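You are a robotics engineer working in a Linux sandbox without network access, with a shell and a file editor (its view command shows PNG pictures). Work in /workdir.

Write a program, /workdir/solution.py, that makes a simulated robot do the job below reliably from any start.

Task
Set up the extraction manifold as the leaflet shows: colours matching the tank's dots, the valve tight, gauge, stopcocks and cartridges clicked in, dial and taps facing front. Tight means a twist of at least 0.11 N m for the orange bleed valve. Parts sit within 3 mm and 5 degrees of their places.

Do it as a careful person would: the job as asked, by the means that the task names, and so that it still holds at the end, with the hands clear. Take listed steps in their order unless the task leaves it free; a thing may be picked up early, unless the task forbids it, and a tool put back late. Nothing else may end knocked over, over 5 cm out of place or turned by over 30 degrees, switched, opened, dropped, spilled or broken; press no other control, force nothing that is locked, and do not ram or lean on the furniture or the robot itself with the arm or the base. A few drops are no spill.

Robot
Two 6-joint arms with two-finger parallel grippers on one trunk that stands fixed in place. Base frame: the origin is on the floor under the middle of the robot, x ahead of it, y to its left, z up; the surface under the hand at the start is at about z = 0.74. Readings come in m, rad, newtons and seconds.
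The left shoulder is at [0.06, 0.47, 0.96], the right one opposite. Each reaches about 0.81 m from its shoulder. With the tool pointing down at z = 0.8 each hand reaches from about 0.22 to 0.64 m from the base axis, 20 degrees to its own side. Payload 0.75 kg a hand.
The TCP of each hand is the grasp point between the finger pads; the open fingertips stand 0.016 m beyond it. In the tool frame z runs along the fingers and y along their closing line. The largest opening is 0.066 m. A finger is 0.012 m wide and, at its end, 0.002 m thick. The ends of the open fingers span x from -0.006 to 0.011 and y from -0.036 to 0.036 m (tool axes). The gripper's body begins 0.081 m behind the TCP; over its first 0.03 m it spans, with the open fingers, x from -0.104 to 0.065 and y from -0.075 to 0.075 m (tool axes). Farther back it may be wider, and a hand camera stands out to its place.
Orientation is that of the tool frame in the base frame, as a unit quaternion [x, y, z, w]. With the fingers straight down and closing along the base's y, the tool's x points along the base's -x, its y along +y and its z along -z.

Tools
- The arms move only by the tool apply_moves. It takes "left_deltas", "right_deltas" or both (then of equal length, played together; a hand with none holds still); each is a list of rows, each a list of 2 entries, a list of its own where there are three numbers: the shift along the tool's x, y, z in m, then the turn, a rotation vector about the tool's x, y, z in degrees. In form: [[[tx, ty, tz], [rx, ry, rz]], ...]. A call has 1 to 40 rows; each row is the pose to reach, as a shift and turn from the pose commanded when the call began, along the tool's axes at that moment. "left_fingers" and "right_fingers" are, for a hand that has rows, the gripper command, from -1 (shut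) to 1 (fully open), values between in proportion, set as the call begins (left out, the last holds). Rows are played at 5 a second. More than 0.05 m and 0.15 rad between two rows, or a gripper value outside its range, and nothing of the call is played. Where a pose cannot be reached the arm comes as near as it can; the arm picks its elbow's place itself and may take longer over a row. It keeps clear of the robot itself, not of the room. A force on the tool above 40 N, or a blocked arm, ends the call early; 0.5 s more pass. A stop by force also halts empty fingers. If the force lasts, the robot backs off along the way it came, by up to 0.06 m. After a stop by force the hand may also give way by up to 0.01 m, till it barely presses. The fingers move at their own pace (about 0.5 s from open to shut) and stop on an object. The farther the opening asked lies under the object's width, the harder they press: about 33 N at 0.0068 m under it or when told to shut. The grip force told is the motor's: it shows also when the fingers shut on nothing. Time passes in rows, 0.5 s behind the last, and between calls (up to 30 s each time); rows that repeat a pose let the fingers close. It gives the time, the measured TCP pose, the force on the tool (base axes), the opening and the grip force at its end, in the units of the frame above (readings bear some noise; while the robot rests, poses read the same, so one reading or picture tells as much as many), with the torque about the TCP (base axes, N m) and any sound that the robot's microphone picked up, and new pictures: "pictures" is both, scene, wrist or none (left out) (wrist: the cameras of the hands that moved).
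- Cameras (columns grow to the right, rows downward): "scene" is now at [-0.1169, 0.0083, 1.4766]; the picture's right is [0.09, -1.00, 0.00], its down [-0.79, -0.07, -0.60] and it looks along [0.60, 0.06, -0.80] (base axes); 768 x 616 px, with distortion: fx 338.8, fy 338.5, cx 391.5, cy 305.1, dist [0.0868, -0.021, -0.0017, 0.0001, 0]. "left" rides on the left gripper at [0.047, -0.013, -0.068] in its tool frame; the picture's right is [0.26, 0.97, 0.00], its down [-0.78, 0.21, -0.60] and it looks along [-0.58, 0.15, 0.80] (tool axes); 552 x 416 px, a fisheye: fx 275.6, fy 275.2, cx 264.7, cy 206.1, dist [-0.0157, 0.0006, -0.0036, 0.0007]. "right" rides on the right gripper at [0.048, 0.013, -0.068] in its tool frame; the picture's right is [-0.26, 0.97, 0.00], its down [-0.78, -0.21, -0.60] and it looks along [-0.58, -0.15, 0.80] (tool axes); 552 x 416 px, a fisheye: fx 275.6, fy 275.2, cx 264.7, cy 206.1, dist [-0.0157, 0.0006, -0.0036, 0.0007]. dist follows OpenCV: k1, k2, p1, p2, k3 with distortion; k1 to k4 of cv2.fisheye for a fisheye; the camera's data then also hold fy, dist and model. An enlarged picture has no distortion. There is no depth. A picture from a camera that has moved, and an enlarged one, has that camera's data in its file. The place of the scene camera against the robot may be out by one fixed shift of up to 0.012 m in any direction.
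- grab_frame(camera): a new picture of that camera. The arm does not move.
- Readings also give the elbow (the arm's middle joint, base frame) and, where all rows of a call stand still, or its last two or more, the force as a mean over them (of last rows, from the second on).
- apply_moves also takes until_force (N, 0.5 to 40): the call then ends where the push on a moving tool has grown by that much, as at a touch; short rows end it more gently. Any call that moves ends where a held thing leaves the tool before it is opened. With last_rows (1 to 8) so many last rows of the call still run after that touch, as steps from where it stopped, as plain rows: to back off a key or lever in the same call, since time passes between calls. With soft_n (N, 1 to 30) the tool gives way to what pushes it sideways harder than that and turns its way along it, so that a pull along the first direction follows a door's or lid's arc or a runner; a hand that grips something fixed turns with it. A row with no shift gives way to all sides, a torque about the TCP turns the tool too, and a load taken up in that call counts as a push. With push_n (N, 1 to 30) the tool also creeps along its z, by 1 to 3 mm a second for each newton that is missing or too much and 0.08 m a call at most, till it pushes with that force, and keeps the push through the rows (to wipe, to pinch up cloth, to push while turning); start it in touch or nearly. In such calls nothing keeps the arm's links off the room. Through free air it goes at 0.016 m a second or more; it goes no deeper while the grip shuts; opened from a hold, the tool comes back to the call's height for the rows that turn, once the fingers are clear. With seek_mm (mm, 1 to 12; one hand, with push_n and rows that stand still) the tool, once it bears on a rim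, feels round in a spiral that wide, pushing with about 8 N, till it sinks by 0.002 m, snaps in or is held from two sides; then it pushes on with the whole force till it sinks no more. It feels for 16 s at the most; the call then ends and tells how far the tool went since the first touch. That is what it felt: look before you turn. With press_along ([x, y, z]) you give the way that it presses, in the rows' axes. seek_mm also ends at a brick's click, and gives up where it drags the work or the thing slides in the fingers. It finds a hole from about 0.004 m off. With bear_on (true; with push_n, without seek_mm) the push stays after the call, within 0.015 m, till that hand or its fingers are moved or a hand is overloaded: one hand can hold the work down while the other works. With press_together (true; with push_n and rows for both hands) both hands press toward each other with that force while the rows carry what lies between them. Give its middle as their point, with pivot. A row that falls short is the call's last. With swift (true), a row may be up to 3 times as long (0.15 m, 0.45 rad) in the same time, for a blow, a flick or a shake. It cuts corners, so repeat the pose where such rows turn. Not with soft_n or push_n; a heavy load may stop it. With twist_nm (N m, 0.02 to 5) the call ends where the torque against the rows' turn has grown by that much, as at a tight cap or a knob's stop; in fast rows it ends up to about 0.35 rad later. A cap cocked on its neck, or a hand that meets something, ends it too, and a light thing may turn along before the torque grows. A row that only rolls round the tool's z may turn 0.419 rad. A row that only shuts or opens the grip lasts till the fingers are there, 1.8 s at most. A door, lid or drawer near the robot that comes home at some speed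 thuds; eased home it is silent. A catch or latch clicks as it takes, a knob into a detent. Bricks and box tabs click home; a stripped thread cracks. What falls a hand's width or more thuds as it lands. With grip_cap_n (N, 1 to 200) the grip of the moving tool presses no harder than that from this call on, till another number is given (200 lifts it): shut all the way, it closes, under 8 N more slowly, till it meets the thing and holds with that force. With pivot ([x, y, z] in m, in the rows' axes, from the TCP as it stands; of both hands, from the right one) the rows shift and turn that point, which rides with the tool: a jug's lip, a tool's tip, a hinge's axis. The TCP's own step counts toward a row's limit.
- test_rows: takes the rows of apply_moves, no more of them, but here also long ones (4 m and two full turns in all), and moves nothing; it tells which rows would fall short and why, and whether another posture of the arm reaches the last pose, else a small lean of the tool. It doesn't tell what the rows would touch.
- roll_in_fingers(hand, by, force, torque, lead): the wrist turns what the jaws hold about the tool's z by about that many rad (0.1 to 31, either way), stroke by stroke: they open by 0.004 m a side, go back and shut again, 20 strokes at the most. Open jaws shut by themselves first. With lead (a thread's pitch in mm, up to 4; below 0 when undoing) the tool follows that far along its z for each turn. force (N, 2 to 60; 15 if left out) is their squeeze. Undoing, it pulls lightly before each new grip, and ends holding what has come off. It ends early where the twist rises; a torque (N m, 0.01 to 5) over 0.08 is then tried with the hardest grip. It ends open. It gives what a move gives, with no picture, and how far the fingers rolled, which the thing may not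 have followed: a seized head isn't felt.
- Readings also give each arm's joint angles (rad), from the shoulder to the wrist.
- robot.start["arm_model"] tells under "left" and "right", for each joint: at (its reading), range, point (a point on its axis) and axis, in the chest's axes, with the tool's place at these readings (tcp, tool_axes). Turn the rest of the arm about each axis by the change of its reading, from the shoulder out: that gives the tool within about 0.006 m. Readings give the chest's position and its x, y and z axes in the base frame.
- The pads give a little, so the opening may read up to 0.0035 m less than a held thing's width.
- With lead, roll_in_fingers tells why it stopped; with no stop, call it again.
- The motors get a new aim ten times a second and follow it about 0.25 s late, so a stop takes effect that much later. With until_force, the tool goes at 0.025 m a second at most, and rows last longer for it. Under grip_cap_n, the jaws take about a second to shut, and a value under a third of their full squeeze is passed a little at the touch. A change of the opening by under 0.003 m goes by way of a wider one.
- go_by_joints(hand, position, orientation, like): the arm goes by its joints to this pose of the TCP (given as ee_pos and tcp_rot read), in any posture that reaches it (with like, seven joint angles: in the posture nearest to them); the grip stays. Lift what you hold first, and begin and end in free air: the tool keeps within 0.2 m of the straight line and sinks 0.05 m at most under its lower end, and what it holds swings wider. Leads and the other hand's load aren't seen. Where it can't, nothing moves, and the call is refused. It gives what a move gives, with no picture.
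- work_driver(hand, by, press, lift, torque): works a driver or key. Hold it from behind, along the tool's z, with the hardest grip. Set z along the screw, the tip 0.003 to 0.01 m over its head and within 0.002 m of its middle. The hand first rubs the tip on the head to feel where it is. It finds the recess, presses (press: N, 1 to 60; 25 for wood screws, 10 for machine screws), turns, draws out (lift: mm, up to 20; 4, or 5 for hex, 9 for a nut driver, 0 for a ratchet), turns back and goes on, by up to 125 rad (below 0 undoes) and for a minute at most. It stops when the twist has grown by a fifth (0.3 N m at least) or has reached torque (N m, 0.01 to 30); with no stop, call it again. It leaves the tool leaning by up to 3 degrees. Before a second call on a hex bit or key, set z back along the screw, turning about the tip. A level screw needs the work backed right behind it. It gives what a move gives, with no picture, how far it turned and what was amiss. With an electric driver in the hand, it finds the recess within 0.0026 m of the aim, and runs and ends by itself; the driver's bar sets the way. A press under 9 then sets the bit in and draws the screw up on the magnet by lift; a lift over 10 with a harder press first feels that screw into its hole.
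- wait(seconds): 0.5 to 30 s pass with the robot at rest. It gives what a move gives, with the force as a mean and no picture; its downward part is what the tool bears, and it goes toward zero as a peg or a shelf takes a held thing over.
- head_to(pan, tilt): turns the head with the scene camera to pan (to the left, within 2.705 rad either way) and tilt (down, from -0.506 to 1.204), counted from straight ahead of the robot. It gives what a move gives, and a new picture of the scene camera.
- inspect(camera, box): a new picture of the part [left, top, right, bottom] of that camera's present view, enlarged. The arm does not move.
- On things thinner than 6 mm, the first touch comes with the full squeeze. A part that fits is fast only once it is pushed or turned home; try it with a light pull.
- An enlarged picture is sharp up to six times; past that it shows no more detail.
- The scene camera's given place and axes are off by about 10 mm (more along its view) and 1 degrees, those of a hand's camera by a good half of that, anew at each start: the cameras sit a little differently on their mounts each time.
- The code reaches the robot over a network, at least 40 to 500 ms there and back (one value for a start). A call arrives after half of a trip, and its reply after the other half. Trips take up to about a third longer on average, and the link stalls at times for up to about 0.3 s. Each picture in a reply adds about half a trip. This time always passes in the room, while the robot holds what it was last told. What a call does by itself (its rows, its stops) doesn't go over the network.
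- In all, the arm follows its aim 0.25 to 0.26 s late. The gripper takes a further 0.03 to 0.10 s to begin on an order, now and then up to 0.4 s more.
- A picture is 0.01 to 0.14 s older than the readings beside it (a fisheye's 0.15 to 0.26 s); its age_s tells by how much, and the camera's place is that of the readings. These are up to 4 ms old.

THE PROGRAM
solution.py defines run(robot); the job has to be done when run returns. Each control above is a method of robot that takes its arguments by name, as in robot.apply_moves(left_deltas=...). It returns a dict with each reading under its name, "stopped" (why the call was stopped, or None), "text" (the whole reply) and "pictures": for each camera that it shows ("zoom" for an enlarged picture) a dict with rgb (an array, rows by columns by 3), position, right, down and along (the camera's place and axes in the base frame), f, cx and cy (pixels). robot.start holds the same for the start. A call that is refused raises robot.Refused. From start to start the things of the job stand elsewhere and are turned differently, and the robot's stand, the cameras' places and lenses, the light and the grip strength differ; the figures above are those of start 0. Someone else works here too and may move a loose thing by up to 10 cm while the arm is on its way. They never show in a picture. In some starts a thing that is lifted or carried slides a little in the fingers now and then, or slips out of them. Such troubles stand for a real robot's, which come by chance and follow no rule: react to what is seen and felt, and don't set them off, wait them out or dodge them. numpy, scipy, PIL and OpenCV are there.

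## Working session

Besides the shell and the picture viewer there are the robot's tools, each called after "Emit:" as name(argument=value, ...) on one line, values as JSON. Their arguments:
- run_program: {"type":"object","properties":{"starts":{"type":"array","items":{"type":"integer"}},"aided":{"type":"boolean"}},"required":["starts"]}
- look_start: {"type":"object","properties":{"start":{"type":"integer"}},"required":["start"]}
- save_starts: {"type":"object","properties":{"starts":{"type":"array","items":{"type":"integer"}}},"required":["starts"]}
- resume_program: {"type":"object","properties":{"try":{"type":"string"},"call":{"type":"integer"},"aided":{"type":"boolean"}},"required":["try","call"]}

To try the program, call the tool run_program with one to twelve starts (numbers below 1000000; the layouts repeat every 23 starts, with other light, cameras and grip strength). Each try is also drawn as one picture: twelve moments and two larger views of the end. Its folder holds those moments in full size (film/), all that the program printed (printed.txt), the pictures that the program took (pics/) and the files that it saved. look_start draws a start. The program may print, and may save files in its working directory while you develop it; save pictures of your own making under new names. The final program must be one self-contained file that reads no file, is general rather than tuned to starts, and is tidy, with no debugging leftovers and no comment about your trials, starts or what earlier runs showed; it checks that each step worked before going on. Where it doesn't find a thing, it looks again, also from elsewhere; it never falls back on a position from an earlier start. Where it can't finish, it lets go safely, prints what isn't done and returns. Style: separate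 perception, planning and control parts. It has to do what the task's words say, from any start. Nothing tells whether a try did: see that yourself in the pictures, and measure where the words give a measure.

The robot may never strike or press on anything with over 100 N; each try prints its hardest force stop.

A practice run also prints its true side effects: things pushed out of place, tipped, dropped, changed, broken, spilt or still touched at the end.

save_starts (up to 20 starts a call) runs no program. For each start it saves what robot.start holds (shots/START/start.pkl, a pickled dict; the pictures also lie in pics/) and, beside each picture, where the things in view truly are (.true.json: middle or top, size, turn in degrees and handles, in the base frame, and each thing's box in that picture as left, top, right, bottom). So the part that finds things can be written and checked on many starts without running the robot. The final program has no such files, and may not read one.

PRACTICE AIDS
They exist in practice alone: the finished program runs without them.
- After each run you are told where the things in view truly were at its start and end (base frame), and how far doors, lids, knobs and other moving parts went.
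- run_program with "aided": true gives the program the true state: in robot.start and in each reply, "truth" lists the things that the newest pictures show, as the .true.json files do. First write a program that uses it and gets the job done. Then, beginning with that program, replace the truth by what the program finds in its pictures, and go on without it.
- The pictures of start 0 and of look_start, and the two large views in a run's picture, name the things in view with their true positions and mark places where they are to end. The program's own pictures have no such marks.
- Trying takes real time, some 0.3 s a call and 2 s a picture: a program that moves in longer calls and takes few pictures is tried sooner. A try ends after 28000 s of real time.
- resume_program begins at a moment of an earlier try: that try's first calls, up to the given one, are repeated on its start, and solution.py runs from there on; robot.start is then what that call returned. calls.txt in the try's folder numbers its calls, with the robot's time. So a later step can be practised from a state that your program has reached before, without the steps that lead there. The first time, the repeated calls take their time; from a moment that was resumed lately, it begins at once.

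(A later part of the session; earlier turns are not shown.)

Emit:
run_program(starts=[1], aided=true)

```text
start 1: the program ran to its end; ended at 168 s after 113 calls; force stops 0; side effects: none; picture: runs/018_start1/film.png
truly, at the start (base frame, m): white tube rack middle [0.417, 0.304, 0.794], turned 88.0 degrees; cream manifold lid middle [0.644, 0.28, 0.769], turned -91.0 degrees; red collection tube middle [0.583, -0.447, 0.787], turned -90.0 degrees; yellow collection tube middle [0.583, -0.339, 0.787], turned -90.0 degrees; green collection tube middle [0.583, -0.501, 0.787], turned -90.0 degrees; blue collection tube middle [0.583, -0.393, 0.787], turned -90.0 degrees; red stopcock middle [0.398, -0.408, 0.765], turned -76.0 degrees; red extraction cartridge middle [0.523, -0.501, 0.786], turned -90.0 degrees; yellow stopcock middle [0.394, -0.497, 0.765], turned 140.0 degrees; yellow extraction cartridge middle [0.523, -0.447, 0.786], turned -90.0 degrees; green stopcock middle [0.404, -0.339, 0.766], turned -90.0 degrees; green extraction cartridge middle [0.523, -0.393, 0.786], turned -90.0 degrees; blue stopcock middle [0.394, -0.453, 0.765], turned 33.0 degrees; blue extraction cartridge middle [0.523, -0.339, 0.786], turned -90.0 degrees; vacuum gauge middle [0.464, -0.474, 0.78], turned -90.0 degrees; orange bleed valve middle [0.464, -0.366, 0.765], turned -90.0 degrees
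truly, at the end (base frame, m): white tube rack middle [0.535, -0.09, 0.798], turned 90.0 degrees; cream manifold lid middle [0.644, 0.28, 0.769], turned -91.0 degrees; red collection tube middle [0.583, -0.447, 0.787], turned -90.0 degrees; yellow collection tube middle [0.583, -0.339, 0.787], turned -90.0 degrees; green collection tube middle [0.583, -0.501, 0.787], turned -90.0 degrees; blue collection tube middle [0.583, -0.393, 0.787], turned -90.0 degrees; red stopcock middle [0.398, -0.408, 0.765], turned -76.0 degrees; red extraction cartridge middle [0.523, -0.501, 0.786], turned -90.0 degrees; yellow stopcock middle [0.394, -0.497, 0.765], turned 139.0 degrees; yellow extraction cartridge middle [0.523, -0.447, 0.786], turned -90.0 degrees; green stopcock middle [0.404, -0.339, 0.766], turned -90.0 degrees; green extraction cartridge middle [0.523, -0.393, 0.786], turned -90.0 degrees; blue stopcock middle [0.394, -0.453, 0.765], turned 33.0 degrees; blue extraction cartridge middle [0.523, -0.339, 0.786], turned -90.0 degrees; vacuum gauge middle [0.535, -0.248, 0.811], turned -90.0 degrees; orange bleed valve middle [0.464, -0.366, 0.765], turned -90.0 degrees
```

```bash
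cd /workdir; cat runs/018_start1/log.txt | cut -c1-200; tail -5 runs/018_start1/printed.txt
```

```text
  study v0 s tray 0.70/282 valve 0.96/26 gauge 0.83/71 sur 7.4 moved [-4.   0.3  0.   0.2 -0.1  1. ]  1.1s
  study v1 s tank 0.86/419 sur 10.0 moved [20.5  5.4 -0.3  0.   0.4  0.2]  0.5s
  study v2 s rack 0.91/150 sur 1.8 moved [ 0.7  0.7 -0.2  0.2 -1.1  0.2] err [ 0.2 -0.5 -0.2] tilt 0/1 0.3s
  study v3 s lid 0.77/235 sur 2.2 moved [-2.1 -0.1 -4.3 -1.1  8.5 -0.7] err [ 1.2  0.2 -4.6] tilt 7/9 0.4s
  fingers v4 left w 15.5 1.00/12 1.00/29 sur 1.1 [-2.6  0.6 -3.2  0.3  0.  -0.2]
  fingers v5 left w 65.9 1.00/18 1.00/18 sur 1.0 [-0.2  0.4 -1.8  0.   0.1 -0.1]
  study v6 l tank 0.98/245 f 0.83 sur 1.7 moved [-0.1  0.   0.  -0.  -0.   0. ]  0.5s
  study v7 l tank 0.85/248 f 0.81 sur 2.3 moved [-0.2 -0.   0.   0.  -0.   0. ]  0.3s
  study v8 l rack 0.96/124 lid 0.73/89 f 0.65 sur 2.0 moved [-0.2 -0.2 -0.2 -0.1  0.2  0.1] err [ 0.1 -0.4 -0.4] tilt 0/1 0.2s
  fingers v9 right w 15.8 1.00/34 1.00/20 sur 2.0 [-4.4 -4.8  3.7  0.1 -0.2  0.2]
  fingers v10 right w 66.0 0.87/15 1.00/15 sur 1.5 [ 0.2 -0.5  1.9 -0.1 -0.2 -0.1]
  study v11 r tank 0.66/263 f 0.72 sur 1.8 moved [-0.1 -0.   0.   0.  -0.   0. ]  0.5s
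  study v12 r tank 0.65/271 f 0.64 sur 2.3 moved [ 0.1  0.  -0.  -0.  -0.  -0. ]  0.4s
  study v13 r tray 0.48/171 f 0.57 sur 3.7 moved [ 0.1 -0.1 -0.1 -0.   0.   0. ]  0.2s
DUMP prep.pkl call 31
PLAN call 31 t 50 gauge right final h 44 lean 10 pick 10@90 put 10@90 gap 7.0 0.1s
  study v14 r gauge 0.78/97 tray 0.27/15 f 0.97 sur 1.9 moved [ 0.1  0.   0.1 -0.  -0.3  0.1] err [-0.1  0.2 -0.1] tilt 0/0 0.4s
  study v15 r+s gauge 0.90/87,0.82/55 tank 0.73/125,0.82/236 f 0.97 sur 2.8 moved [ 0.3 -0.7 -0.4 -0.5 -0.4 -0.3] err [ 0.6  0.2 -1.6] tilt 0/0 1.0s
  study v17 r+s gauge 0.87/83,0.81/54 tank 0.74/86,0.81/233 f 0.94 sur 2.3 moved [ 0.1 -0.1  0.  -0.1 -0.1 -0.1] err [ 1.1 -0.5 -1.8] tilt 0/0 0.6s
  hover [ 0.3 -0.3 13.5 -0.2 -0.2 -0. ] inhand [ 0.6 -0.7  0.5 -0.6 -0.6 -0.3] w 19.1 calls 11
   call 49 apply_moves ['the right tool went since the first touch: [0.0, -0.0003, -0.0009]', 'heard: snap', 'stopped in row 3 (right hand): it sank and bears again, or is held from two sides; the com
  study v19 r+s gauge 0.80/84,0.80/66 tank 0.42/48,0.83/216 f 1.00 sur 3.0 moved [-0.6  0.1  0.9 -0.   0.5  0. ] err [ 0.7 -0.  -1.7] tilt 0/1 1.0s
DUMP gauge.pkl call 53
PLAN call 53 t 82 rack left to [0.348 0.04  0.74 ] h 76 lean -0 pick 1@-47 put 0@-30 gap 7.0 0.7s
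  study v21 l rack 0.94/108 f 0.96 sur 1.5 moved [-0.1 -0.  -0.  -0.   0.1  0. ] err [ 0.1 -0.3 -0.3] tilt 0/1 0.2s
  study v22 l rack 0.99/79 f 0.92 sur 0.5 moved [-0.5 -0.  -0.6  0.1  0.   0.2] err [ 2.6  0.1 -1.6] tilt 1/0 0.3s
  hover [ 0.4  0.2  2.8  0.3 -0.1 -0. ] inhand [-0.2  0.2  0.   0.1 -0.   0. ] w 14.8 calls 8
  lower 0.9 calls 2 off [ 0.5 -0.8  0.9]
  study v23 l+s rack 0.99/101,1.00/183 f 0.91 sur 2.8 moved [ 1.2  0.5 -1.9 -0.2 -0.6 -0.1] err [ 0.4  0.3 -1. ] tilt 0/1 0.7s
PLAN call 74 t 113 rack right final h 76 lean 20 pick 20@60 put 20@45 gap 7.0 0.0s
  study v25 r rack 0.96/111 f 0.74 sur 1.3 moved [-0.1  0.  -0.2  0.   0.  -0. ] err [ 0.5  0.3 -1.2] tilt 0/1 0.2s
  study v26 r+s rack 0.88/105,0.88/162 tank 0.55/65,0.95/275 f 0.68 sur 2.5 moved [-1.  -2.  -0.  -0.  -0.1 -0. ] err [ 2.2 -0.4 -2.2] tilt 0/1 0.9s
  study v28 r+s rack 0.86/105,0.88/161 tank 0.53/72,0.94/278 f 0.71 sur 3.1 moved [-0.   0.  -0.1  0.1  0.   0. ] err [ 1.2  0.1 -2.9] tilt 0/1 0.6s
  hover [  0.8  -0.4 100.2   0.    0.   -0.4] inhand [ 0.1  0.2  0.4  0.2 -0.1  0. ] w 15.0 calls 15
  lower 1.9 calls 10 off [-0.2 -0.2  1.9]
  study v30 r+s rack 0.81/98,0.78/178 tank 0.62/218,0.88/365 f 0.57 sur 5.0 moved [ 0.   0.  -4.2  0.1 -0.2  0. ] err [ 1.1 -0.2 -2.6] tilt 0/0 0.7s
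DUMP rack.pkl call 111
PLAN call 111 t 162 red tube right final h 68 lean 10 pick 10@-0 put 10@-270 gap 7.0 0.7s
  study v32 r red tube 0.09/69 tray 0.44/72 f 0.48 sur 3.9 moved [-0.8  0.4  0.6 -0.2 -0.  -0. ] err [ 1.  -0.4  0.8] tilt 0/0 0.2s
Traceback (most recent call last):
  File "solution.py", line 10, in run
    if not P[key].seated: j.move(P[key])
                          ~~~~~~^^^^^^^^
  File "/tmp/_lib_all.py", line 1665, in move
    self.take(part, leg)
    ~~~~~~~~~^^^^^^^^^^^
  File "/tmp/_lib_all.py", line 1586, in take
    raise Mishap('it is not seen where it was')
x3.Mishap: it is not seen where it was
```

```bash
cd /workdir && ls -la . dev dev/src runs | head -120 && wc -l dev/src/*.py dev/*.py
```

```text
.:
total 36
drwxr-xr-x  7 agent agent 4096 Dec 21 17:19 .
drwxr-xr-x 22 root  root  4096 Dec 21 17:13 ..
drwxr-xr-x  4 agent agent 4096 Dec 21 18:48 dev
drwxr-xr-x  2 agent agent 4096 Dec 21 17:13 pics
drwxr-xr-x 22 agent agent 4096 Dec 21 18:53 runs
drwxr-xr-x 14 agent agent 4096 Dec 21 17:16 shots
-rw-r--r--  1 agent agent  544 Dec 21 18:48 solution.py
drwxr-xr-x  3 agent agent 4096 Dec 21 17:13 start0

dev:
total 9476
drwxr-xr-x 4 agent agent    4096 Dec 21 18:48 .
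drwxr-xr-x 7 agent agent    4096 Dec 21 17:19 ..
-rw-r--r-- 1 agent agent    2552 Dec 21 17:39 P.json
drwxr-xr-x 2 agent agent    4096 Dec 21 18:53 __pycache__
-rw-r--r-- 1 agent agent    5386 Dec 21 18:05 a_geom_old.py
-rw-r--r-- 1 agent agent    2646 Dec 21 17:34 ba.py
-rw-r--r-- 1 agent agent    1499 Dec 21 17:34 cal1.py
-rw-r--r-- 1 agent agent    1023 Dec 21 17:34 cal2.py
-rw-r--r-- 1 agent agent   10408 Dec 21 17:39 cal3.pkl
-rw-r--r-- 1 agent agent    2004 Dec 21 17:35 cal3.py
-rw-r--r-- 1 agent agent    2570 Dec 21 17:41 cal4.py
-rw-r--r-- 1 agent agent   15518 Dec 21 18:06 d_fit_old.py
-rw-r--r-- 1 agent agent      63 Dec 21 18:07 dill_like.py
-rw-r--r-- 1 agent agent    3549 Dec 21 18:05 explore.py
-rw-r--r-- 1 agent agent    3170 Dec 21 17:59 fing1.py
-rw-r--r-- 1 agent agent    2672 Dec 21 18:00 fing2.py
-rw-r--r-- 1 agent agent    1170 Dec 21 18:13 fric.py
-rw-r--r-- 1 agent agent    1191 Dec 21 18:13 fric2.py
-rw-r--r-- 1 agent agent    1427 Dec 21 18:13 fric3.py
-rw-r--r-- 1 agent agent    1086 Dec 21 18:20 fric4.py
-rw-r--r-- 1 agent agent     469 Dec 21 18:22 fric5.py
-rw-r--r-- 1 agent agent     749 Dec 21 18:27 fric6.py
-rw-r--r-- 1 agent agent    1335 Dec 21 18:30 fric7.py
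-rw-r--r-- 1 agent agent    1302 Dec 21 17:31 lib.py
-rw-r--r-- 1 agent agent    3891 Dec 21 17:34 models.py
-rw-r--r-- 1 agent agent     934 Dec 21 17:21 mont.py
-rw-r--r-- 1 agent agent    1020 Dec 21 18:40 ortho.py
-rw-r--r-- 1 agent agent 3177796 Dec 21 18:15 s0_cal.pkl
-rw-r--r-- 1 agent agent 3177796 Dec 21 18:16 s0_g_done.pkl
-rw-r--r-- 1 agent agent 3180272 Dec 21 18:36 s0_gauge.pkl
-rw-r--r-- 1 agent agent     336 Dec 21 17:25 showlog.py
drwxr-xr-x 3 agent agent    4096 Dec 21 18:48 src
-rw-r--r-- 1 agent agent     182 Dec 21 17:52 truth.py
-rw-r--r-- 1 agent agent    5459 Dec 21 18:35 x2.py
-rw-r--r-- 1 agent agent    5171 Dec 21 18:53 x3.py

dev/src:
total 100
drwxr-xr-x 3 agent agent  4096 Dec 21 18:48 .
drwxr-xr-x 4 agent agent  4096 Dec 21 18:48 ..
drwxr-xr-x 2 agent agent  4096 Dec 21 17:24 __pycache__
-rw-r--r-- 1 agent agent  5801 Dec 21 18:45 a_geom.py
-rw-r--r-- 1 agent agent  8106 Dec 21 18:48 b_solid.py
-rw-r--r-- 1 agent agent  8102 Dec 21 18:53 c_things.py
-rw-r--r-- 1 agent agent 19404 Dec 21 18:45 d_fit.py
-rw-r--r-- 1 agent agent  3370 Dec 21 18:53 e1_arm.py
-rw-r--r-- 1 agent agent  1658 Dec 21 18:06 e2_eyes.py
-rw-r--r-- 1 agent agent  4094 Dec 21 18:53 f_world.py
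-rw-r--r-- 1 agent agent 11931 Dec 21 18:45 g_plan.py
-rw-r--r-- 1 agent agent  7078 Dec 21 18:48 h_hand.py
-rw-r--r-- 1 agent agent  8267 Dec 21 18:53 i_job.py

runs:
total 88
drwxr-xr-x 22 agent agent 4096 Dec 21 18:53 .
drwxr-xr-x  7 agent agent 4096 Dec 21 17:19 ..
drwxr-xr-x  4 agent agent 4096 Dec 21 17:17 002_start0
drwxr-xr-x  4 agent agent 4096 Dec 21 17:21 003_start0
drwxr-xr-x  4 agent agent 4096 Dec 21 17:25 004_start0
drwxr-xr-x  4 agent agent 4096 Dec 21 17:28 005_start0
drwxr-xr-x  4 agent agent 4096 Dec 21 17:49 006_start0
drwxr-xr-x  4 agent agent 4096 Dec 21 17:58 007_start0
drwxr-xr-x  4 agent agent 4096 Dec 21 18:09 008_start0
drwxr-xr-x  4 agent agent 4096 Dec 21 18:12 009_start0
drwxr-xr-x  4 agent agent 4096 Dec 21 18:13 009_start1
drwxr-xr-x  4 agent agent 4096 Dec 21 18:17 010_start0
drwxr-xr-x  4 agent agent 4096 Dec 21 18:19 011_start0
drwxr-xr-x  3 agent agent 4096 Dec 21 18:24 012_start0
drwxr-xr-x  3 agent agent 4096 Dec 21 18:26 013_start0
drwxr-xr-x  4 agent agent 4096 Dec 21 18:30 014_start0
drwxr-xr-x  4 agent agent 4096 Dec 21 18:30 014_start2
drwxr-xr-x  4 agent agent 4096 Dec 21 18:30 014_start5
drwxr-xr-x  3 agent agent 4096 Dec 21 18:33 015_start0
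drwxr-xr-x  4 agent agent 4096 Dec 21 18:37 016_start0
drwxr-xr-x  4 agent agent 4096 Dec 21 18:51 017_start1
drwxr-xr-x  4 agent agent 4096 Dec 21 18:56 018_start1
   174 dev/src/a_geom.py
   136 dev/src/b_solid.py
   207 dev/src/c_things.py
   395 dev/src/d_fit.py
    72 dev/src/e1_arm.py
    34 dev/src/e2_eyes.py
    85 dev/src/f_world.py
   230 dev/src/g_plan.py
   156 dev/src/h_hand.py
   188 dev/src/i_job.py
   170 dev/a_geom_old.py
    49 dev/ba.py
    17 dev/cal1.py
    14 dev/cal2.py
    28 dev/cal3.py
    38 dev/cal4.py
   291 dev/d_fit_old.py
     2 dev/dill_like.py
    60 dev/explore.py
    55 dev/fing1.py
    42 dev/fing2.py
    18 dev/fric.py
    13 dev/fric2.py
    21 dev/fric3.py
    14 dev/fric4.py
    11 dev/fric5.py
    16 dev/fric6.py
    21 dev/fric7.py
    26 dev/lib.py
    73 dev/models.py
    17 dev/mont.py
    13 dev/ortho.py
     6 dev/showlog.py
     6 dev/truth.py
    84 dev/x2.py
    76 dev/x3.py
  2858 total
```

```bash
cd /workdir && cat dev/src/a_geom.py dev/src/b_solid.py
```

```text
"""Sets up the extraction manifold as its leaflet shows.

The parts of this file: geometry, shapes, perception, planning, control, and the job itself.
Lengths are in metres and angles in radians; a pose is a 4 x 4 matrix.
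"""
import dataclasses
import itertools
import math

import cv2
import numpy as np
from scipy.spatial.transform import Rotation

cv2.setNumThreads(1)

# ======================================================================================
# Geometry
# ======================================================================================

MM = 1e-3
DEG = math.pi / 180
EX, EY, EZ = np.eye(3)


def unit(v):
    v = np.asarray(v, float)
    return v / np.maximum(np.linalg.norm(v, axis=-1, keepdims=True), 1e-12)


def norm(v):
    return float(np.linalg.norm(v))


def wrap(angle):
    return (angle + math.pi) % (2 * math.pi) - math.pi


def angle_between(a, b):
    return math.acos(min(1.0, max(-1.0, float(unit(a) @ unit(b)))))


def skew(v):
    return np.array([[0, -v[2], v[1]], [v[2], 0, -v[0]], [-v[1], v[0], 0]], float)


def rot(vector):
    """Rotation matrix of a rotation vector."""
    return cv2.Rodrigues(np.asarray(vector, float))[0]


def rotvec(matrix):
    return Rotation.from_matrix(matrix).as_rotvec()


def rot_x(a):
    c, s = math.cos(a), math.sin(a)
    return np.array([[1, 0, 0], [0, c, -s], [0, s, c]])


def rot_y(a):
    c, s = math.cos(a), math.sin(a)
    return np.array([[c, 0, s], [0, 1, 0], [-s, 0, c]])


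def rot_z(a):
    c, s = math.cos(a), math.sin(a)
    return np.array([[c, -s, 0], [s, c, 0], [0, 0, 1]])


def pose(position=(0, 0, 0), rotation=None):
    out = np.eye(4)
    out[:3, 3] = position
    if rotation is not None:
        out[:3, :3] = rotation
    return out


def inv(T):
    return pose(-T[:3, :3].T @ T[:3, 3], T[:3, :3].T)


def apply(T, points):
    return np.asarray(points, float) @ T[:3, :3].T + T[:3, 3]


def shifted(T, shift):
    return pose(T[:3, 3] + shift, T[:3, :3])


def nudged(T, step):
    """T after a shift and a turn (six numbers) in its own axes."""
    return T @ pose(step[:3], rot(step[3:]))


def step_between(A, B):
    """The six numbers with which nudged takes A to B."""
    D = inv(A) @ B
    return np.r_[D[:3, 3], rotvec(D[:3, :3])]


def frame_along(z, x_hint=EX):
    """A rotation with the given z axis and its x axis as near to the hint as can be."""
    z = unit(z)
    x = x_hint - (x_hint @ z) * z
    if norm(x) < 1e-6:
        x = np.cross(z, EY if abs(z[1]) < 0.9 else EZ)
    x = unit(x)
    return np.column_stack([x, np.cross(z, x), z])


def leaning(heading, lean):
    """The tool's axes when it points down but leans so that its fingers go toward the heading."""
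    return rot_z(heading) @ rot_y(-lean) @ np.diag([-1.0, 1, -1])


class Chain:
    """Kinematics of one arm. Joints: waist, shoulder, elbow, forearm roll, wrist pitch, wrist roll."""

    UPPER = np.array([0.06, 0.0, 0.3])
    FORE = 0.3
    HAND = 0.2
    TOOL_AXES = np.array([[0.0, 0, 1], [0, 1, 0], [-1, 0, 0]])
    USED = [0, 1, 3, 4, 5, 6]

    def __init__(self, model, chest):
        self.shoulder = np.array(model['point'][1]) + chest
        self.sign = 1.0 if model['axis'][0][2] > 0 else -1.0
        self.limits = np.array(model['range'])[self.USED]
        self.limits[2, 0] = max(self.limits[2, 0], 0.36)
        self.limits[4, 0] = max(self.limits[4, 0], 0.15)

    def links(self, q):
        """The joints' places and axes, and the tool's pose."""
        s = self.sign
        R1 = rot_z(s * q[0])
        R2 = R1 @ rot_y(q[1])
        R3 = R2 @ rot_y(q[2] - math.pi / 2)
        R4 = R3 @ rot_x(s * q[3])
        R5 = R4 @ rot_y(q[4])
        R6 = R5 @ rot_x(s * q[5])
        elbow = self.shoulder + R2 @ self.UPPER
        wrist = elbow + R3[:, 0] * self.FORE
        points = np.array([self.shoulder, self.shoulder, elbow, wrist, wrist, wrist])
        axes = np.array([s * EZ, R1[:, 1], R1[:, 1], s * R3[:, 0], R4[:, 1], s * R5[:, 0]])
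        return points, axes, pose(wrist + R6[:, 0] * self.HAND, R6 @ self.TOOL_AXES)

    def forward(self, q):
        return self.links(q)[2]

    def jacobian(self, q):
        """Shift and turn of the tool, in base axes, for each joint's turn."""
        points, axes, tool = self.links(q)
        return np.vstack([np.cross(axes, tool[:3, 3] - points).T, axes.T])

    def inverse(self, T):
        """Joint angles for a tool pose, or for a stack of them, with the elbow up; NaN where it is out of reach."""
        w = T[..., :3, 3] - self.HAND * T[..., :3, 2] - self.shoulder
        upper, lean = math.hypot(self.UPPER[0], self.UPPER[2]), math.atan2(self.UPPER[0], self.UPPER[2])
        c = ((w * w).sum(-1) - upper ** 2 - self.FORE ** 2) / (2 * upper * self.FORE)
        bend = np.arccos(np.where(np.abs(c) < 1, c, np.nan))
        heading = np.arctan2(w[..., 1], w[..., 0])
        rise = (np.arctan2(w[..., 2], np.hypot(w[..., 0], w[..., 1]))
                + np.arctan2(self.FORE * np.sin(bend), upper + self.FORE * c))
        dip = bend - rise
        ch, sh, cd, sd = np.cos(heading), np.sin(heading), np.cos(dip), np.sin(dip)
        fore = np.stack([np.stack(axis, -1) for axis in ((ch * cd, sh * cd, -sd), (-sh, ch, 0 * ch), (ch * sd, sh * sd, cd))], -2)
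        M = fore @ T[..., :3, :3] @ self.TOOL_AXES.T
        s = self.sign
        return np.stack([s * heading, math.pi / 2 - lean - rise, bend + lean, s * np.arctan2(M[..., 1, 0], -M[..., 2, 0]),
                         np.arccos(np.clip(M[..., 0, 0], -1, 1)), s * np.arctan2(M[..., 0, 1], M[..., 0, 2])], -1)

    def room(self, q):
        """How far joint angles are from the nearest limit, the stretched elbow and the straight wrist; below 0 beyond."""
        return np.nan_to_num(np.minimum(q - self.limits[:, 0], self.limits[:, 1] - q).min(-1), nan=-1.0)

# ======================================================================================
# Shapes
# ======================================================================================

(UNKNOWN, RED, YELLOW, GREEN, BLUE, ORANGE, BRASS, WHITE, BLACK, GREY, MINT, TABLE, HOLE, GLASS,
 ROBOT) = range(15)
COLOURS = {RED: 'red', YELLOW: 'yellow', GREEN: 'green', BLUE: 'blue'}
VAGUE = (UNKNOWN, HOLE)
NO_EDGES, TOP_EDGES, ALL_EDGES = range(3)


class Shape:
    """Six-sided blocks and round rods in a thing's own frame. They are entered in mm; glass is solid but unseen."""

    FACES = [(0, 1, 3, 2), (4, 6, 7, 5), (0, 4, 5, 1), (2, 3, 7, 6), (0, 2, 6, 4), (1, 5, 7, 3)]
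    EDGES = [(i, i | b) for i in range(8) for b in (1, 2, 4) if not i & b]

    def __init__(self):
        self.blocks, self.rods = [], []

    def block(self, corners, paint, traced=ALL_EDGES):
        """Corners in the order of a box's: z changes fastest, then y, then x."""
        self.blocks.append((np.array(corners, float) * MM, paint, NO_EDGES if paint == GLASS else traced))

    def box(self, x, y, z, paint, traced=ALL_EDGES):
        self.block(list(itertools.product(sorted(x), sorted(y), sorted(z))), paint, traced)

    def rod(self, a, b, radius, paint, bore=0.0, traced=ALL_EDGES):
        self.rods.append((np.array(a, float) * MM, np.array(b, float) * MM, radius * MM, bore * MM, paint,
                          NO_EDGES if paint == GLASS else traced))

    def post(self, x, y, z, radius, paint, bore=0.0, traced=ALL_EDGES):
        self.rod((x, y, z[0]), (x, y, z[1]), radius, paint, bore, traced)

    def done(self):
        self.corners = corners = np.array([b[0] for b in self.blocks]).reshape(-1, 8, 3)
        quads = corners[:, self.FACES]
        normals = unit(np.cross(quads[:, :, 2] - quads[:, :, 0], quads[:, :, 3] - quads[:, :, 1]))
        outward = np.sign(np.einsum('kfi,kfi->kf', normals, quads.mean(2) - corners.mean(1)[:, None]))
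        self.normals = normals * outward[..., None]
        self.offsets = np.einsum('kfi,kfi->kf', self.normals, quads.mean(2))
        self.lines = np.array([c[list(edge)] for c, _, traced in self.blocks for edge in self.EDGES
                               if traced == ALL_EDGES or (traced == TOP_EDGES and edge[0] & 1)]).reshape(-1, 2, 3)
        self.base, self.top = (np.array([r[i] for r in self.rods]).reshape(-1, 3) for i in (0, 1))
        self.radius, self.bore, self.traced = (np.array([r[i] for r in self.rods], float) for i in (2, 3, 5))
        self.length = np.linalg.norm(self.top - self.base, axis=1)
        self.axis = unit(self.top - self.base)
        self.paints = np.array([b[1] for b in self.blocks] + [r[4] for r in self.rods])
        self.traceable = len(self.lines) > 0 or (self.traced > NO_EDGES).any()
        self.hull = self.skin(1.0)
        self.low, self.high = self.hull.min(0), self.hull.max(0)
        self.middle = (self.low + self.high) / 2
        self.reach = np.linalg.norm(self.hull - self.middle, axis=1).max()
        return self

    def skin(self, spacing):
        """Points all over the solids' faces, at most the spacing apart."""
        def shares(length):
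            return np.linspace(0, 1, math.ceil(length / spacing) + 1)

        points = []
        for corners in self.corners:
            steps = [shares(max(norm(corners[i | b] - corners[i]) for i in range(8) if not i & b)) for b in (4, 2, 1)]
            grid = np.stack(np.meshgrid(*steps, indexing='ij'), -1).reshape(-1, 3)
            grid = grid[((grid == 0) | (grid == 1)).any(1)]
            points.append(np.einsum('na,nb,nc,abci->ni', *np.stack([1 - grid.T, grid.T], -1), corners.reshape(2, 2, 2, 3)))
        for base, top, radius in zip(self.base, self.top, self.radius):
            turns = np.linspace(0, 2 * math.pi, max(12, math.ceil(2 * math.pi * radius / spacing)), endpoint=False)
            ring = radius * np.column_stack([np.cos(turns), np.sin(turns)]) @ frame_along(top - base)[:, :2].T
            points += [base + (top - base) * s + ring for s in shares(norm(top - base))] + [[base, top]]
        return np.vstack(points)

    def distance(self, points):
        """How far each point lies from the nearest solid; below zero inside."""
        flat = (points @ self.normals.reshape(-1, 3).T - self.offsets.ravel()).reshape(len(points), -1, 6)
        flat = np.sqrt((np.maximum(flat, 0) ** 2).sum(2)) + np.minimum(flat.max(2), 0)
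        o = points[:, None] - self.base
        height = (o * self.axis).sum(2)
        side = np.sqrt(np.maximum((o * o).sum(2) - height ** 2, 0)) - self.radius
        end = np.abs(height - self.length / 2) - self.length / 2
        round_ = np.hypot(np.maximum(side, 0), np.maximum(end, 0)) + np.minimum(np.maximum(side, end), 0)
        return np.hstack([flat, round_]).min(1)

    def cast(self, eye, rays):
        """Distance to the first seen solid along each unit ray, and its paint."""
        with np.errstate(divide='ignore', invalid='ignore'):
            slope = (rays @ self.normals.reshape(-1, 3).T).reshape(len(rays), -1, 6)
            t = (self.offsets - self.normals @ eye) / slope
            enter = np.where(slope < 0, t, -np.inf).max(2)
            flat = np.where((enter < np.where(slope > 0, t, np.inf).min(2)) & (enter > 0), enter, np.inf)
            o = eye - self.base
            height, climb = (o * self.axis).sum(1), rays @ self.axis.T
            a, b = 1 - climb ** 2, rays @ o.T - climb * height
            c = (o * o).sum(1) - height ** 2
            root = np.sqrt(b * b - a * (c - self.radius ** 2))
            ends = -height / climb, (self.length - height) / climb
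            enter = np.maximum((-b - root) / a, np.minimum(*ends))
            round_ = np.where((enter < np.minimum((root - b) / a, np.maximum(*ends))) & (enter > 0), enter, np.inf)
            bored = a * enter ** 2 + 2 * b * enter + c < self.bore ** 2
        both = np.hstack([flat, round_])
        both[:, self.paints == GLASS] = np.inf
        first, rows = both.argmin(1), np.arange(len(rays))
        hole = np.hstack([np.zeros(flat.shape, bool), bored])[rows, first]
        return both[rows, first], np.where(hole, HOLE, self.paints[first])

    def outline(self, eye, spacing):
        """Points on the traced edges as seen from the eye, about an angle of spacing apart, and the edges' directions."""
        base, top, axis, radius, bore, traced = (v[self.traced > NO_EDGES] for v in (
            self.base, self.top, self.axis, self.radius, self.bore, self.traced))
        to_eye = eye - base
        to_eye -= axis * (to_eye * axis).sum(1, keepdims=True)
        u = unit(to_eye + 1e-9)
        v = np.cross(axis, u)
        k = np.minimum(radius / np.maximum(np.linalg.norm(to_eye, axis=1), 1e-9), 1)[:, None]
        sides = [radius[:, None] * (k * u + s * np.sqrt(1 - k * k) * v) for s in (-1, 1)]
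        lines = np.vstack([self.lines] + [np.stack([base + s, top + s], 1) for s in sides])
        span = np.linalg.norm(unit(lines[:, 0] - eye) - unit(lines[:, 1] - eye), axis=1)
        which, share = self._spread(np.minimum(np.round(span / spacing), 60))
        run = lines[which, 1] - lines[which, 0]
        points, tangents = lines[which, 0] + run * share, unit(run)
        whole = traced == ALL_EDGES
        centres, radii = np.vstack([base, top, base, top]), np.r_[radius * whole, radius, bore * whole, bore]
        count = np.clip(np.round(2 * math.pi * radii / np.linalg.norm(centres - eye, axis=1) / spacing), 10, 60)
        which, share = self._spread(count * (radii > 0))
        u, v = np.tile(u, (4, 1))[which], np.tile(v, (4, 1))[which]
        c, s = np.cos(2 * math.pi * share), np.sin(2 * math.pi * share)
        return (np.vstack([points, centres[which] + radii[which, None] * (c * u + s * v)]),
                np.vstack([tangents, c * v - s * u]))

    @staticmethod
    def _spread(counts):
        counts = counts.astype(int)
        which = np.repeat(np.arange(len(counts)), counts)
        index = np.arange(len(which)) - np.repeat(np.cumsum(counts) - counts, counts)
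        return which, ((index + 0.5) / counts[which])[:, None]
```

```bash
cd /workdir && cat dev/src/c_things.py
```

```text
# The things of the job. Each stands on the origin of its frame, with its front toward -x.

TABLE_TOP = 0.74
BOARD = 10 * MM
SEATS = {RED: 82, YELLOW: 41, GREEN: -41, BLUE: -82}
PORT_Y, PORT_TOP = 158, 51
TANK_FLOOR, RIM = 14, 111
RACK_TOP = 41
LID_SKIRT, LID_PLATE, LID_PORT = 7, 17, 24.3
STOPCOCK_TOP = 31
TUBE_ROW, CARTRIDGE_ROW, FITTING_ROW, STOPCOCK_ROW = 89.5, 29.5, -30, -89
COLUMNS = (81, 27, -27, -81)


def tank_shape():
    s = Shape()
    s.box((-55, 55), (-181, 181), (0, 6), WHITE, TOP_EDGES)
    s.box((-44, 44), (-109, 109), (6, TANK_FLOOR), UNKNOWN, NO_EDGES)
    for k in (-1, 1):
        s.box((-18.6, 18.6), (k * 115, k * 178.6), (6, 38.5), WHITE, TOP_EDGES)
        s.post(0, k * PORT_Y, (38.5, PORT_TOP), 8.4, BRASS, 4.6)
        s.box((k * 44.1, k * 49.9), (-115, 115), (RIM - 0.1, RIM), MINT, TOP_EDGES)
        s.box((-49.9, 49.9), (k * 109.2, k * 115), (RIM - 0.1, RIM), MINT, TOP_EDGES)
        s.box((k * 44, k * 50), (-115, 115), (6, RIM), GLASS)
        s.box((-50, 50), (k * 109, k * 115), (6, RIM), GLASS)
    s.rod((18, -PORT_Y, 22), (42, -PORT_Y, 22), 4, BRASS, traced=NO_EDGES)
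    for colour, y in SEATS.items():
        s.rod((-50.3, y, 95), (-50.5, y, 95), 8.9, colour, traced=TOP_EDGES)
    return s.done()


def tray_shape():
    s = Shape()
    s.box((-116, 116), (-115, 115), (-10, 0), GREY)
    for y in COLUMNS:
        s.post(TUBE_ROW, y, (0, 28), 13, GREY, 8.6, TOP_EDGES)
        s.post(CARTRIDGE_ROW, y, (0, 28), 13, GREY, 8.6, TOP_EDGES)
        s.post(STOPCOCK_ROW, y, (0, 7), 7, GREY, 3.4, TOP_EDGES)
    for y in (-54, 54):
        s.post(FITTING_ROW, y, (0, 11), 8.5, GREY, 4.6, TOP_EDGES)
    return s.done()


def mat_shape():
    s = Shape()
    s.box((-120, 120), (-125, 125), (-10, 0), GREY)
    return s.done()


def slab_shape(x, y, z, paint):
    s = Shape()
    s.box(x, y, z, paint, NO_EDGES)
    return s.done()


def rack_shape(_):
    s = Shape()
    s.box((-41, 41), (-106, 106), (0, 3), WHITE, TOP_EDGES)
    s.box((-22, 22), (-106, 106), (RACK_TOP - 3, RACK_TOP), WHITE, TOP_EDGES)
    for k in (-1, 1):
        s.box((-20, 20), (k * 100, k * 103), (3, RACK_TOP - 3), UNKNOWN, NO_EDGES)
    for y in SEATS.values():
        s.post(0, y, (RACK_TOP, RACK_TOP + 0.05), 8.8, HOLE, traced=TOP_EDGES)
        s.post(0, y, (3, 11), 11.5, UNKNOWN, traced=NO_EDGES)
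    s.post(0, 0, (3, RACK_TOP - 3), 4, UNKNOWN, traced=NO_EDGES)
    s.post(0, 0, (RACK_TOP, 88), 7.7, BLACK)
    return s.done()


def lid_shape(_):
    s = Shape()
    s.box((-43, 43), (-108, 108), (0, LID_SKIRT), UNKNOWN, NO_EDGES)
    s.box((-53, 53), (-118, 118), (LID_SKIRT, LID_PLATE), WHITE, TOP_EDGES)
    for colour, y in SEATS.items():
        s.post(0, y, (LID_PLATE, LID_PLATE + 0.2), 13.5, colour, traced=TOP_EDGES)
        s.post(0, y, (LID_PLATE, LID_PORT), 6, WHITE, 3)
    s.post(0, 0, (LID_PLATE, 26), 7.8, BLACK)
    s.post(0, 0, (26, 45), 10.8, BLACK)
    return s.done()


def tube_shape(colour):
    s = Shape()
    s.post(0, 0, (0, 75), 7.95, GLASS)
    s.post(0, 0, (52.5, 67), 8, colour, 7)
    return s.done()


def stopcock_shape(colour):
    s = Shape()
    s.post(0, 0, (0, 7), 2.5, colour)
    s.post(0, 0, (7, STOPCOCK_TOP), 6, colour, 3.1)
    s.rod((-7.8, 0, 15.4), (6.7, 0, 15.4), 3.8, WHITE)
    s.box((-15, -7.8), (-1.3, 1.3), (9.7, 21.1), WHITE)
    return s.done()


def cartridge_shape(colour):
    s = Shape()
    s.post(0, 0, (0, 9), 2.5, WHITE)
    s.post(0, 0, (9, 30), 7.7, WHITE)
    s.post(0, 0, (30, 70.4), 7.7, UNKNOWN, traced=NO_EDGES)
    s.post(0, 0, (46.3, 66.2), 7.85, colour)
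    s.post(0, 0, (70.4, 72), 10.3, colour, 6.6)
    return s.done()


def gauge_shape(_):
    s = Shape()
    s.post(0, 0, (0, 11), 4, BRASS)
    s.post(0, 0, (11, 19), 6.5, BRASS)
    s.rod((9, 0, 39), (-10, 0, 39), 21, BLACK)
    s.rod((-10, 0, 39), (-10.05, 0, 39), 18.6, WHITE, traced=TOP_EDGES)
    return s.done()


def valve_shape(_):
    s = Shape()
    s.post(0, 0, (0, 11), 4, BRASS)
    s.post(0, 0, (11, 17.5), 6.5, BRASS)
    s.post(0, 0, (17.5, 30), 12.8, ORANGE)
    return s.done()


# The hand, in the tool's frame. A finger's frame lies at its side of the opening.

FINGERTIP = np.array([3.5, 0, 16]) * MM
WIDEST = 66 * MM


def finger_shape(side):
    sections = [(16, (-1.5, 8.5), (-0.1, 1.4)), (-25, (-17, 16.4), (4.2, 19.8)), (-40, (-23.5, 21), (5.7, 25.5)),
                (-48, (-28, 30), (6.5, 28)), (-72, (-28, 30), (7, 28))]
    s = Shape()
    for k, (front, back) in enumerate(zip(sections, sections[1:])):
        s.block([(xs[i], side * ys[j], z) for i in (0, 1) for j in (0, 1) for z, xs, ys in (back, front)],
                ROBOT, NO_EDGES if k else ALL_EDGES)
    return s.done()


def palm_shape(side):
    s = Shape()
    s.box((-24, 26), (-77, 77), (-99, -72), ROBOT, NO_EDGES)
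    s.box((-40, 18), (-45, 45), (-135, -85), ROBOT, NO_EDGES)
    s.box((-114, -40), (-23, 23), (-136, -95), ROBOT, NO_EDGES)
    s.box((26, 66), (side * 1, -side * 27), (-92, -68), GLASS)
    s.rod((0, 0, -135), (0, 0, -225), 40, ROBOT, traced=NO_EDGES)
    return s.done()


def limb_shape(length):
    s = Shape()
    s.post(0, 0, (-30, length), 45, ROBOT, traced=NO_EDGES)
    return s.done()


class Kind:
    """A kind of loose part: how it can be held, how it can lie, and how it goes to its seat.

    A hold is a height, the width there, the headings that it allows (None: any) and a cost. A rest is a tilt and a
    spin, in degrees. The part enters its seat by its depth, and is clear of all around the seat at its rise.
    """

    HEADINGS = np.arange(0, 360, 15)
    DEPTH = 5 * MM

    def __init__(self, name, shape, holds, rests, yaws, depth, rise):
        self.name, self.shape, self.yaws = name, shape, np.array(yaws) * DEG
        self.rests = [rot_y(tilt * DEG) @ rot_z(spin * DEG) for tilt, spin in rests]
        self.depth, self.rise = depth * MM, rise * MM
        self.bulky = len(rests) == 1
        leans = np.r_[-20:51:10] if self.bulky else np.r_[-130:-59:15, -50:51:10, 60:136:15]
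        skin, finger = shape(RED).skin(1.5 * MM if not self.bulky else 6 * MM), finger_shape(1)
        found = []
        for height, width, headings, cost in holds:
            for lean in leans * DEG:
                fits = None
                for heading in np.array(self.HEADINGS if headings is None else headings) * DEG:
                    R = leaning(heading, lean)
                    grasp = pose(EZ * height * MM - R @ (FINGERTIP - EZ * self.DEPTH), R)
                    if fits is None or len(yaws) < len(self.HEADINGS):
                        points = apply(inv(grasp), skin)
                        points[:, 1] = np.abs(points[:, 1]) - width * MM / 2
                        points = points[points[:, 1] > 0]
                        fits = not len(points) or finger.distance(points).min() > -0.3 * MM
                    if fits:
                        found.append((grasp, width * MM, cost, lean))
        self.grasps, self.widths, self.costs, self.leans = (np.array(column) for column in zip(*found))


def make_kinds():
    any_yaw, upright = Kind.HEADINGS, (0, 0)
    kinds = [
        Kind('valve', valve_shape, [(24, 25.6, None, 0)], [upright, (63, 0), (90, 0), (180, 0)], any_yaw, 11, 25),
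        Kind('gauge', gauge_shape, [(39, 42, (0, 180), 0), (44, 20, (90, 270), 0.3)],
             [upright, (90, 0), (90, 180), (63, 90), (63, 270)], [0], 11, 25),
        Kind('rack', rack_shape, [(76, 15.4, None, 0)], [upright], [0, 180], RIM - TANK_FLOOR, 112),
        Kind('tube', tube_shape, [(68, 16, None, 0), (55, 16, None, 0.3), (38, 16, None, 0.6)],
             [upright, (90, 0), (180, 0)], any_yaw, 38, 106),
        Kind('lid', lid_shape, [(36, 21.6, None, 0)], [upright], [0], LID_SKIRT, 25),
        Kind('stopcock', stopcock_shape, [(25, 12, None, 0), (16, 12, (0, 180), 0.3)],
             [upright, (90, 0), (90, 108), (90, 252), (180, 0)], [0], 7, 22),
        Kind('cartridge', cartridge_shape, [(42, 15.4, None, 0), (58, 15.7, None, 0.2), (26, 15.4, None, 0.1)],
             [upright, (88, 0), (180, 0)], any_yaw, 9, 22)]
    return {kind.name: kind for kind in kinds}
```

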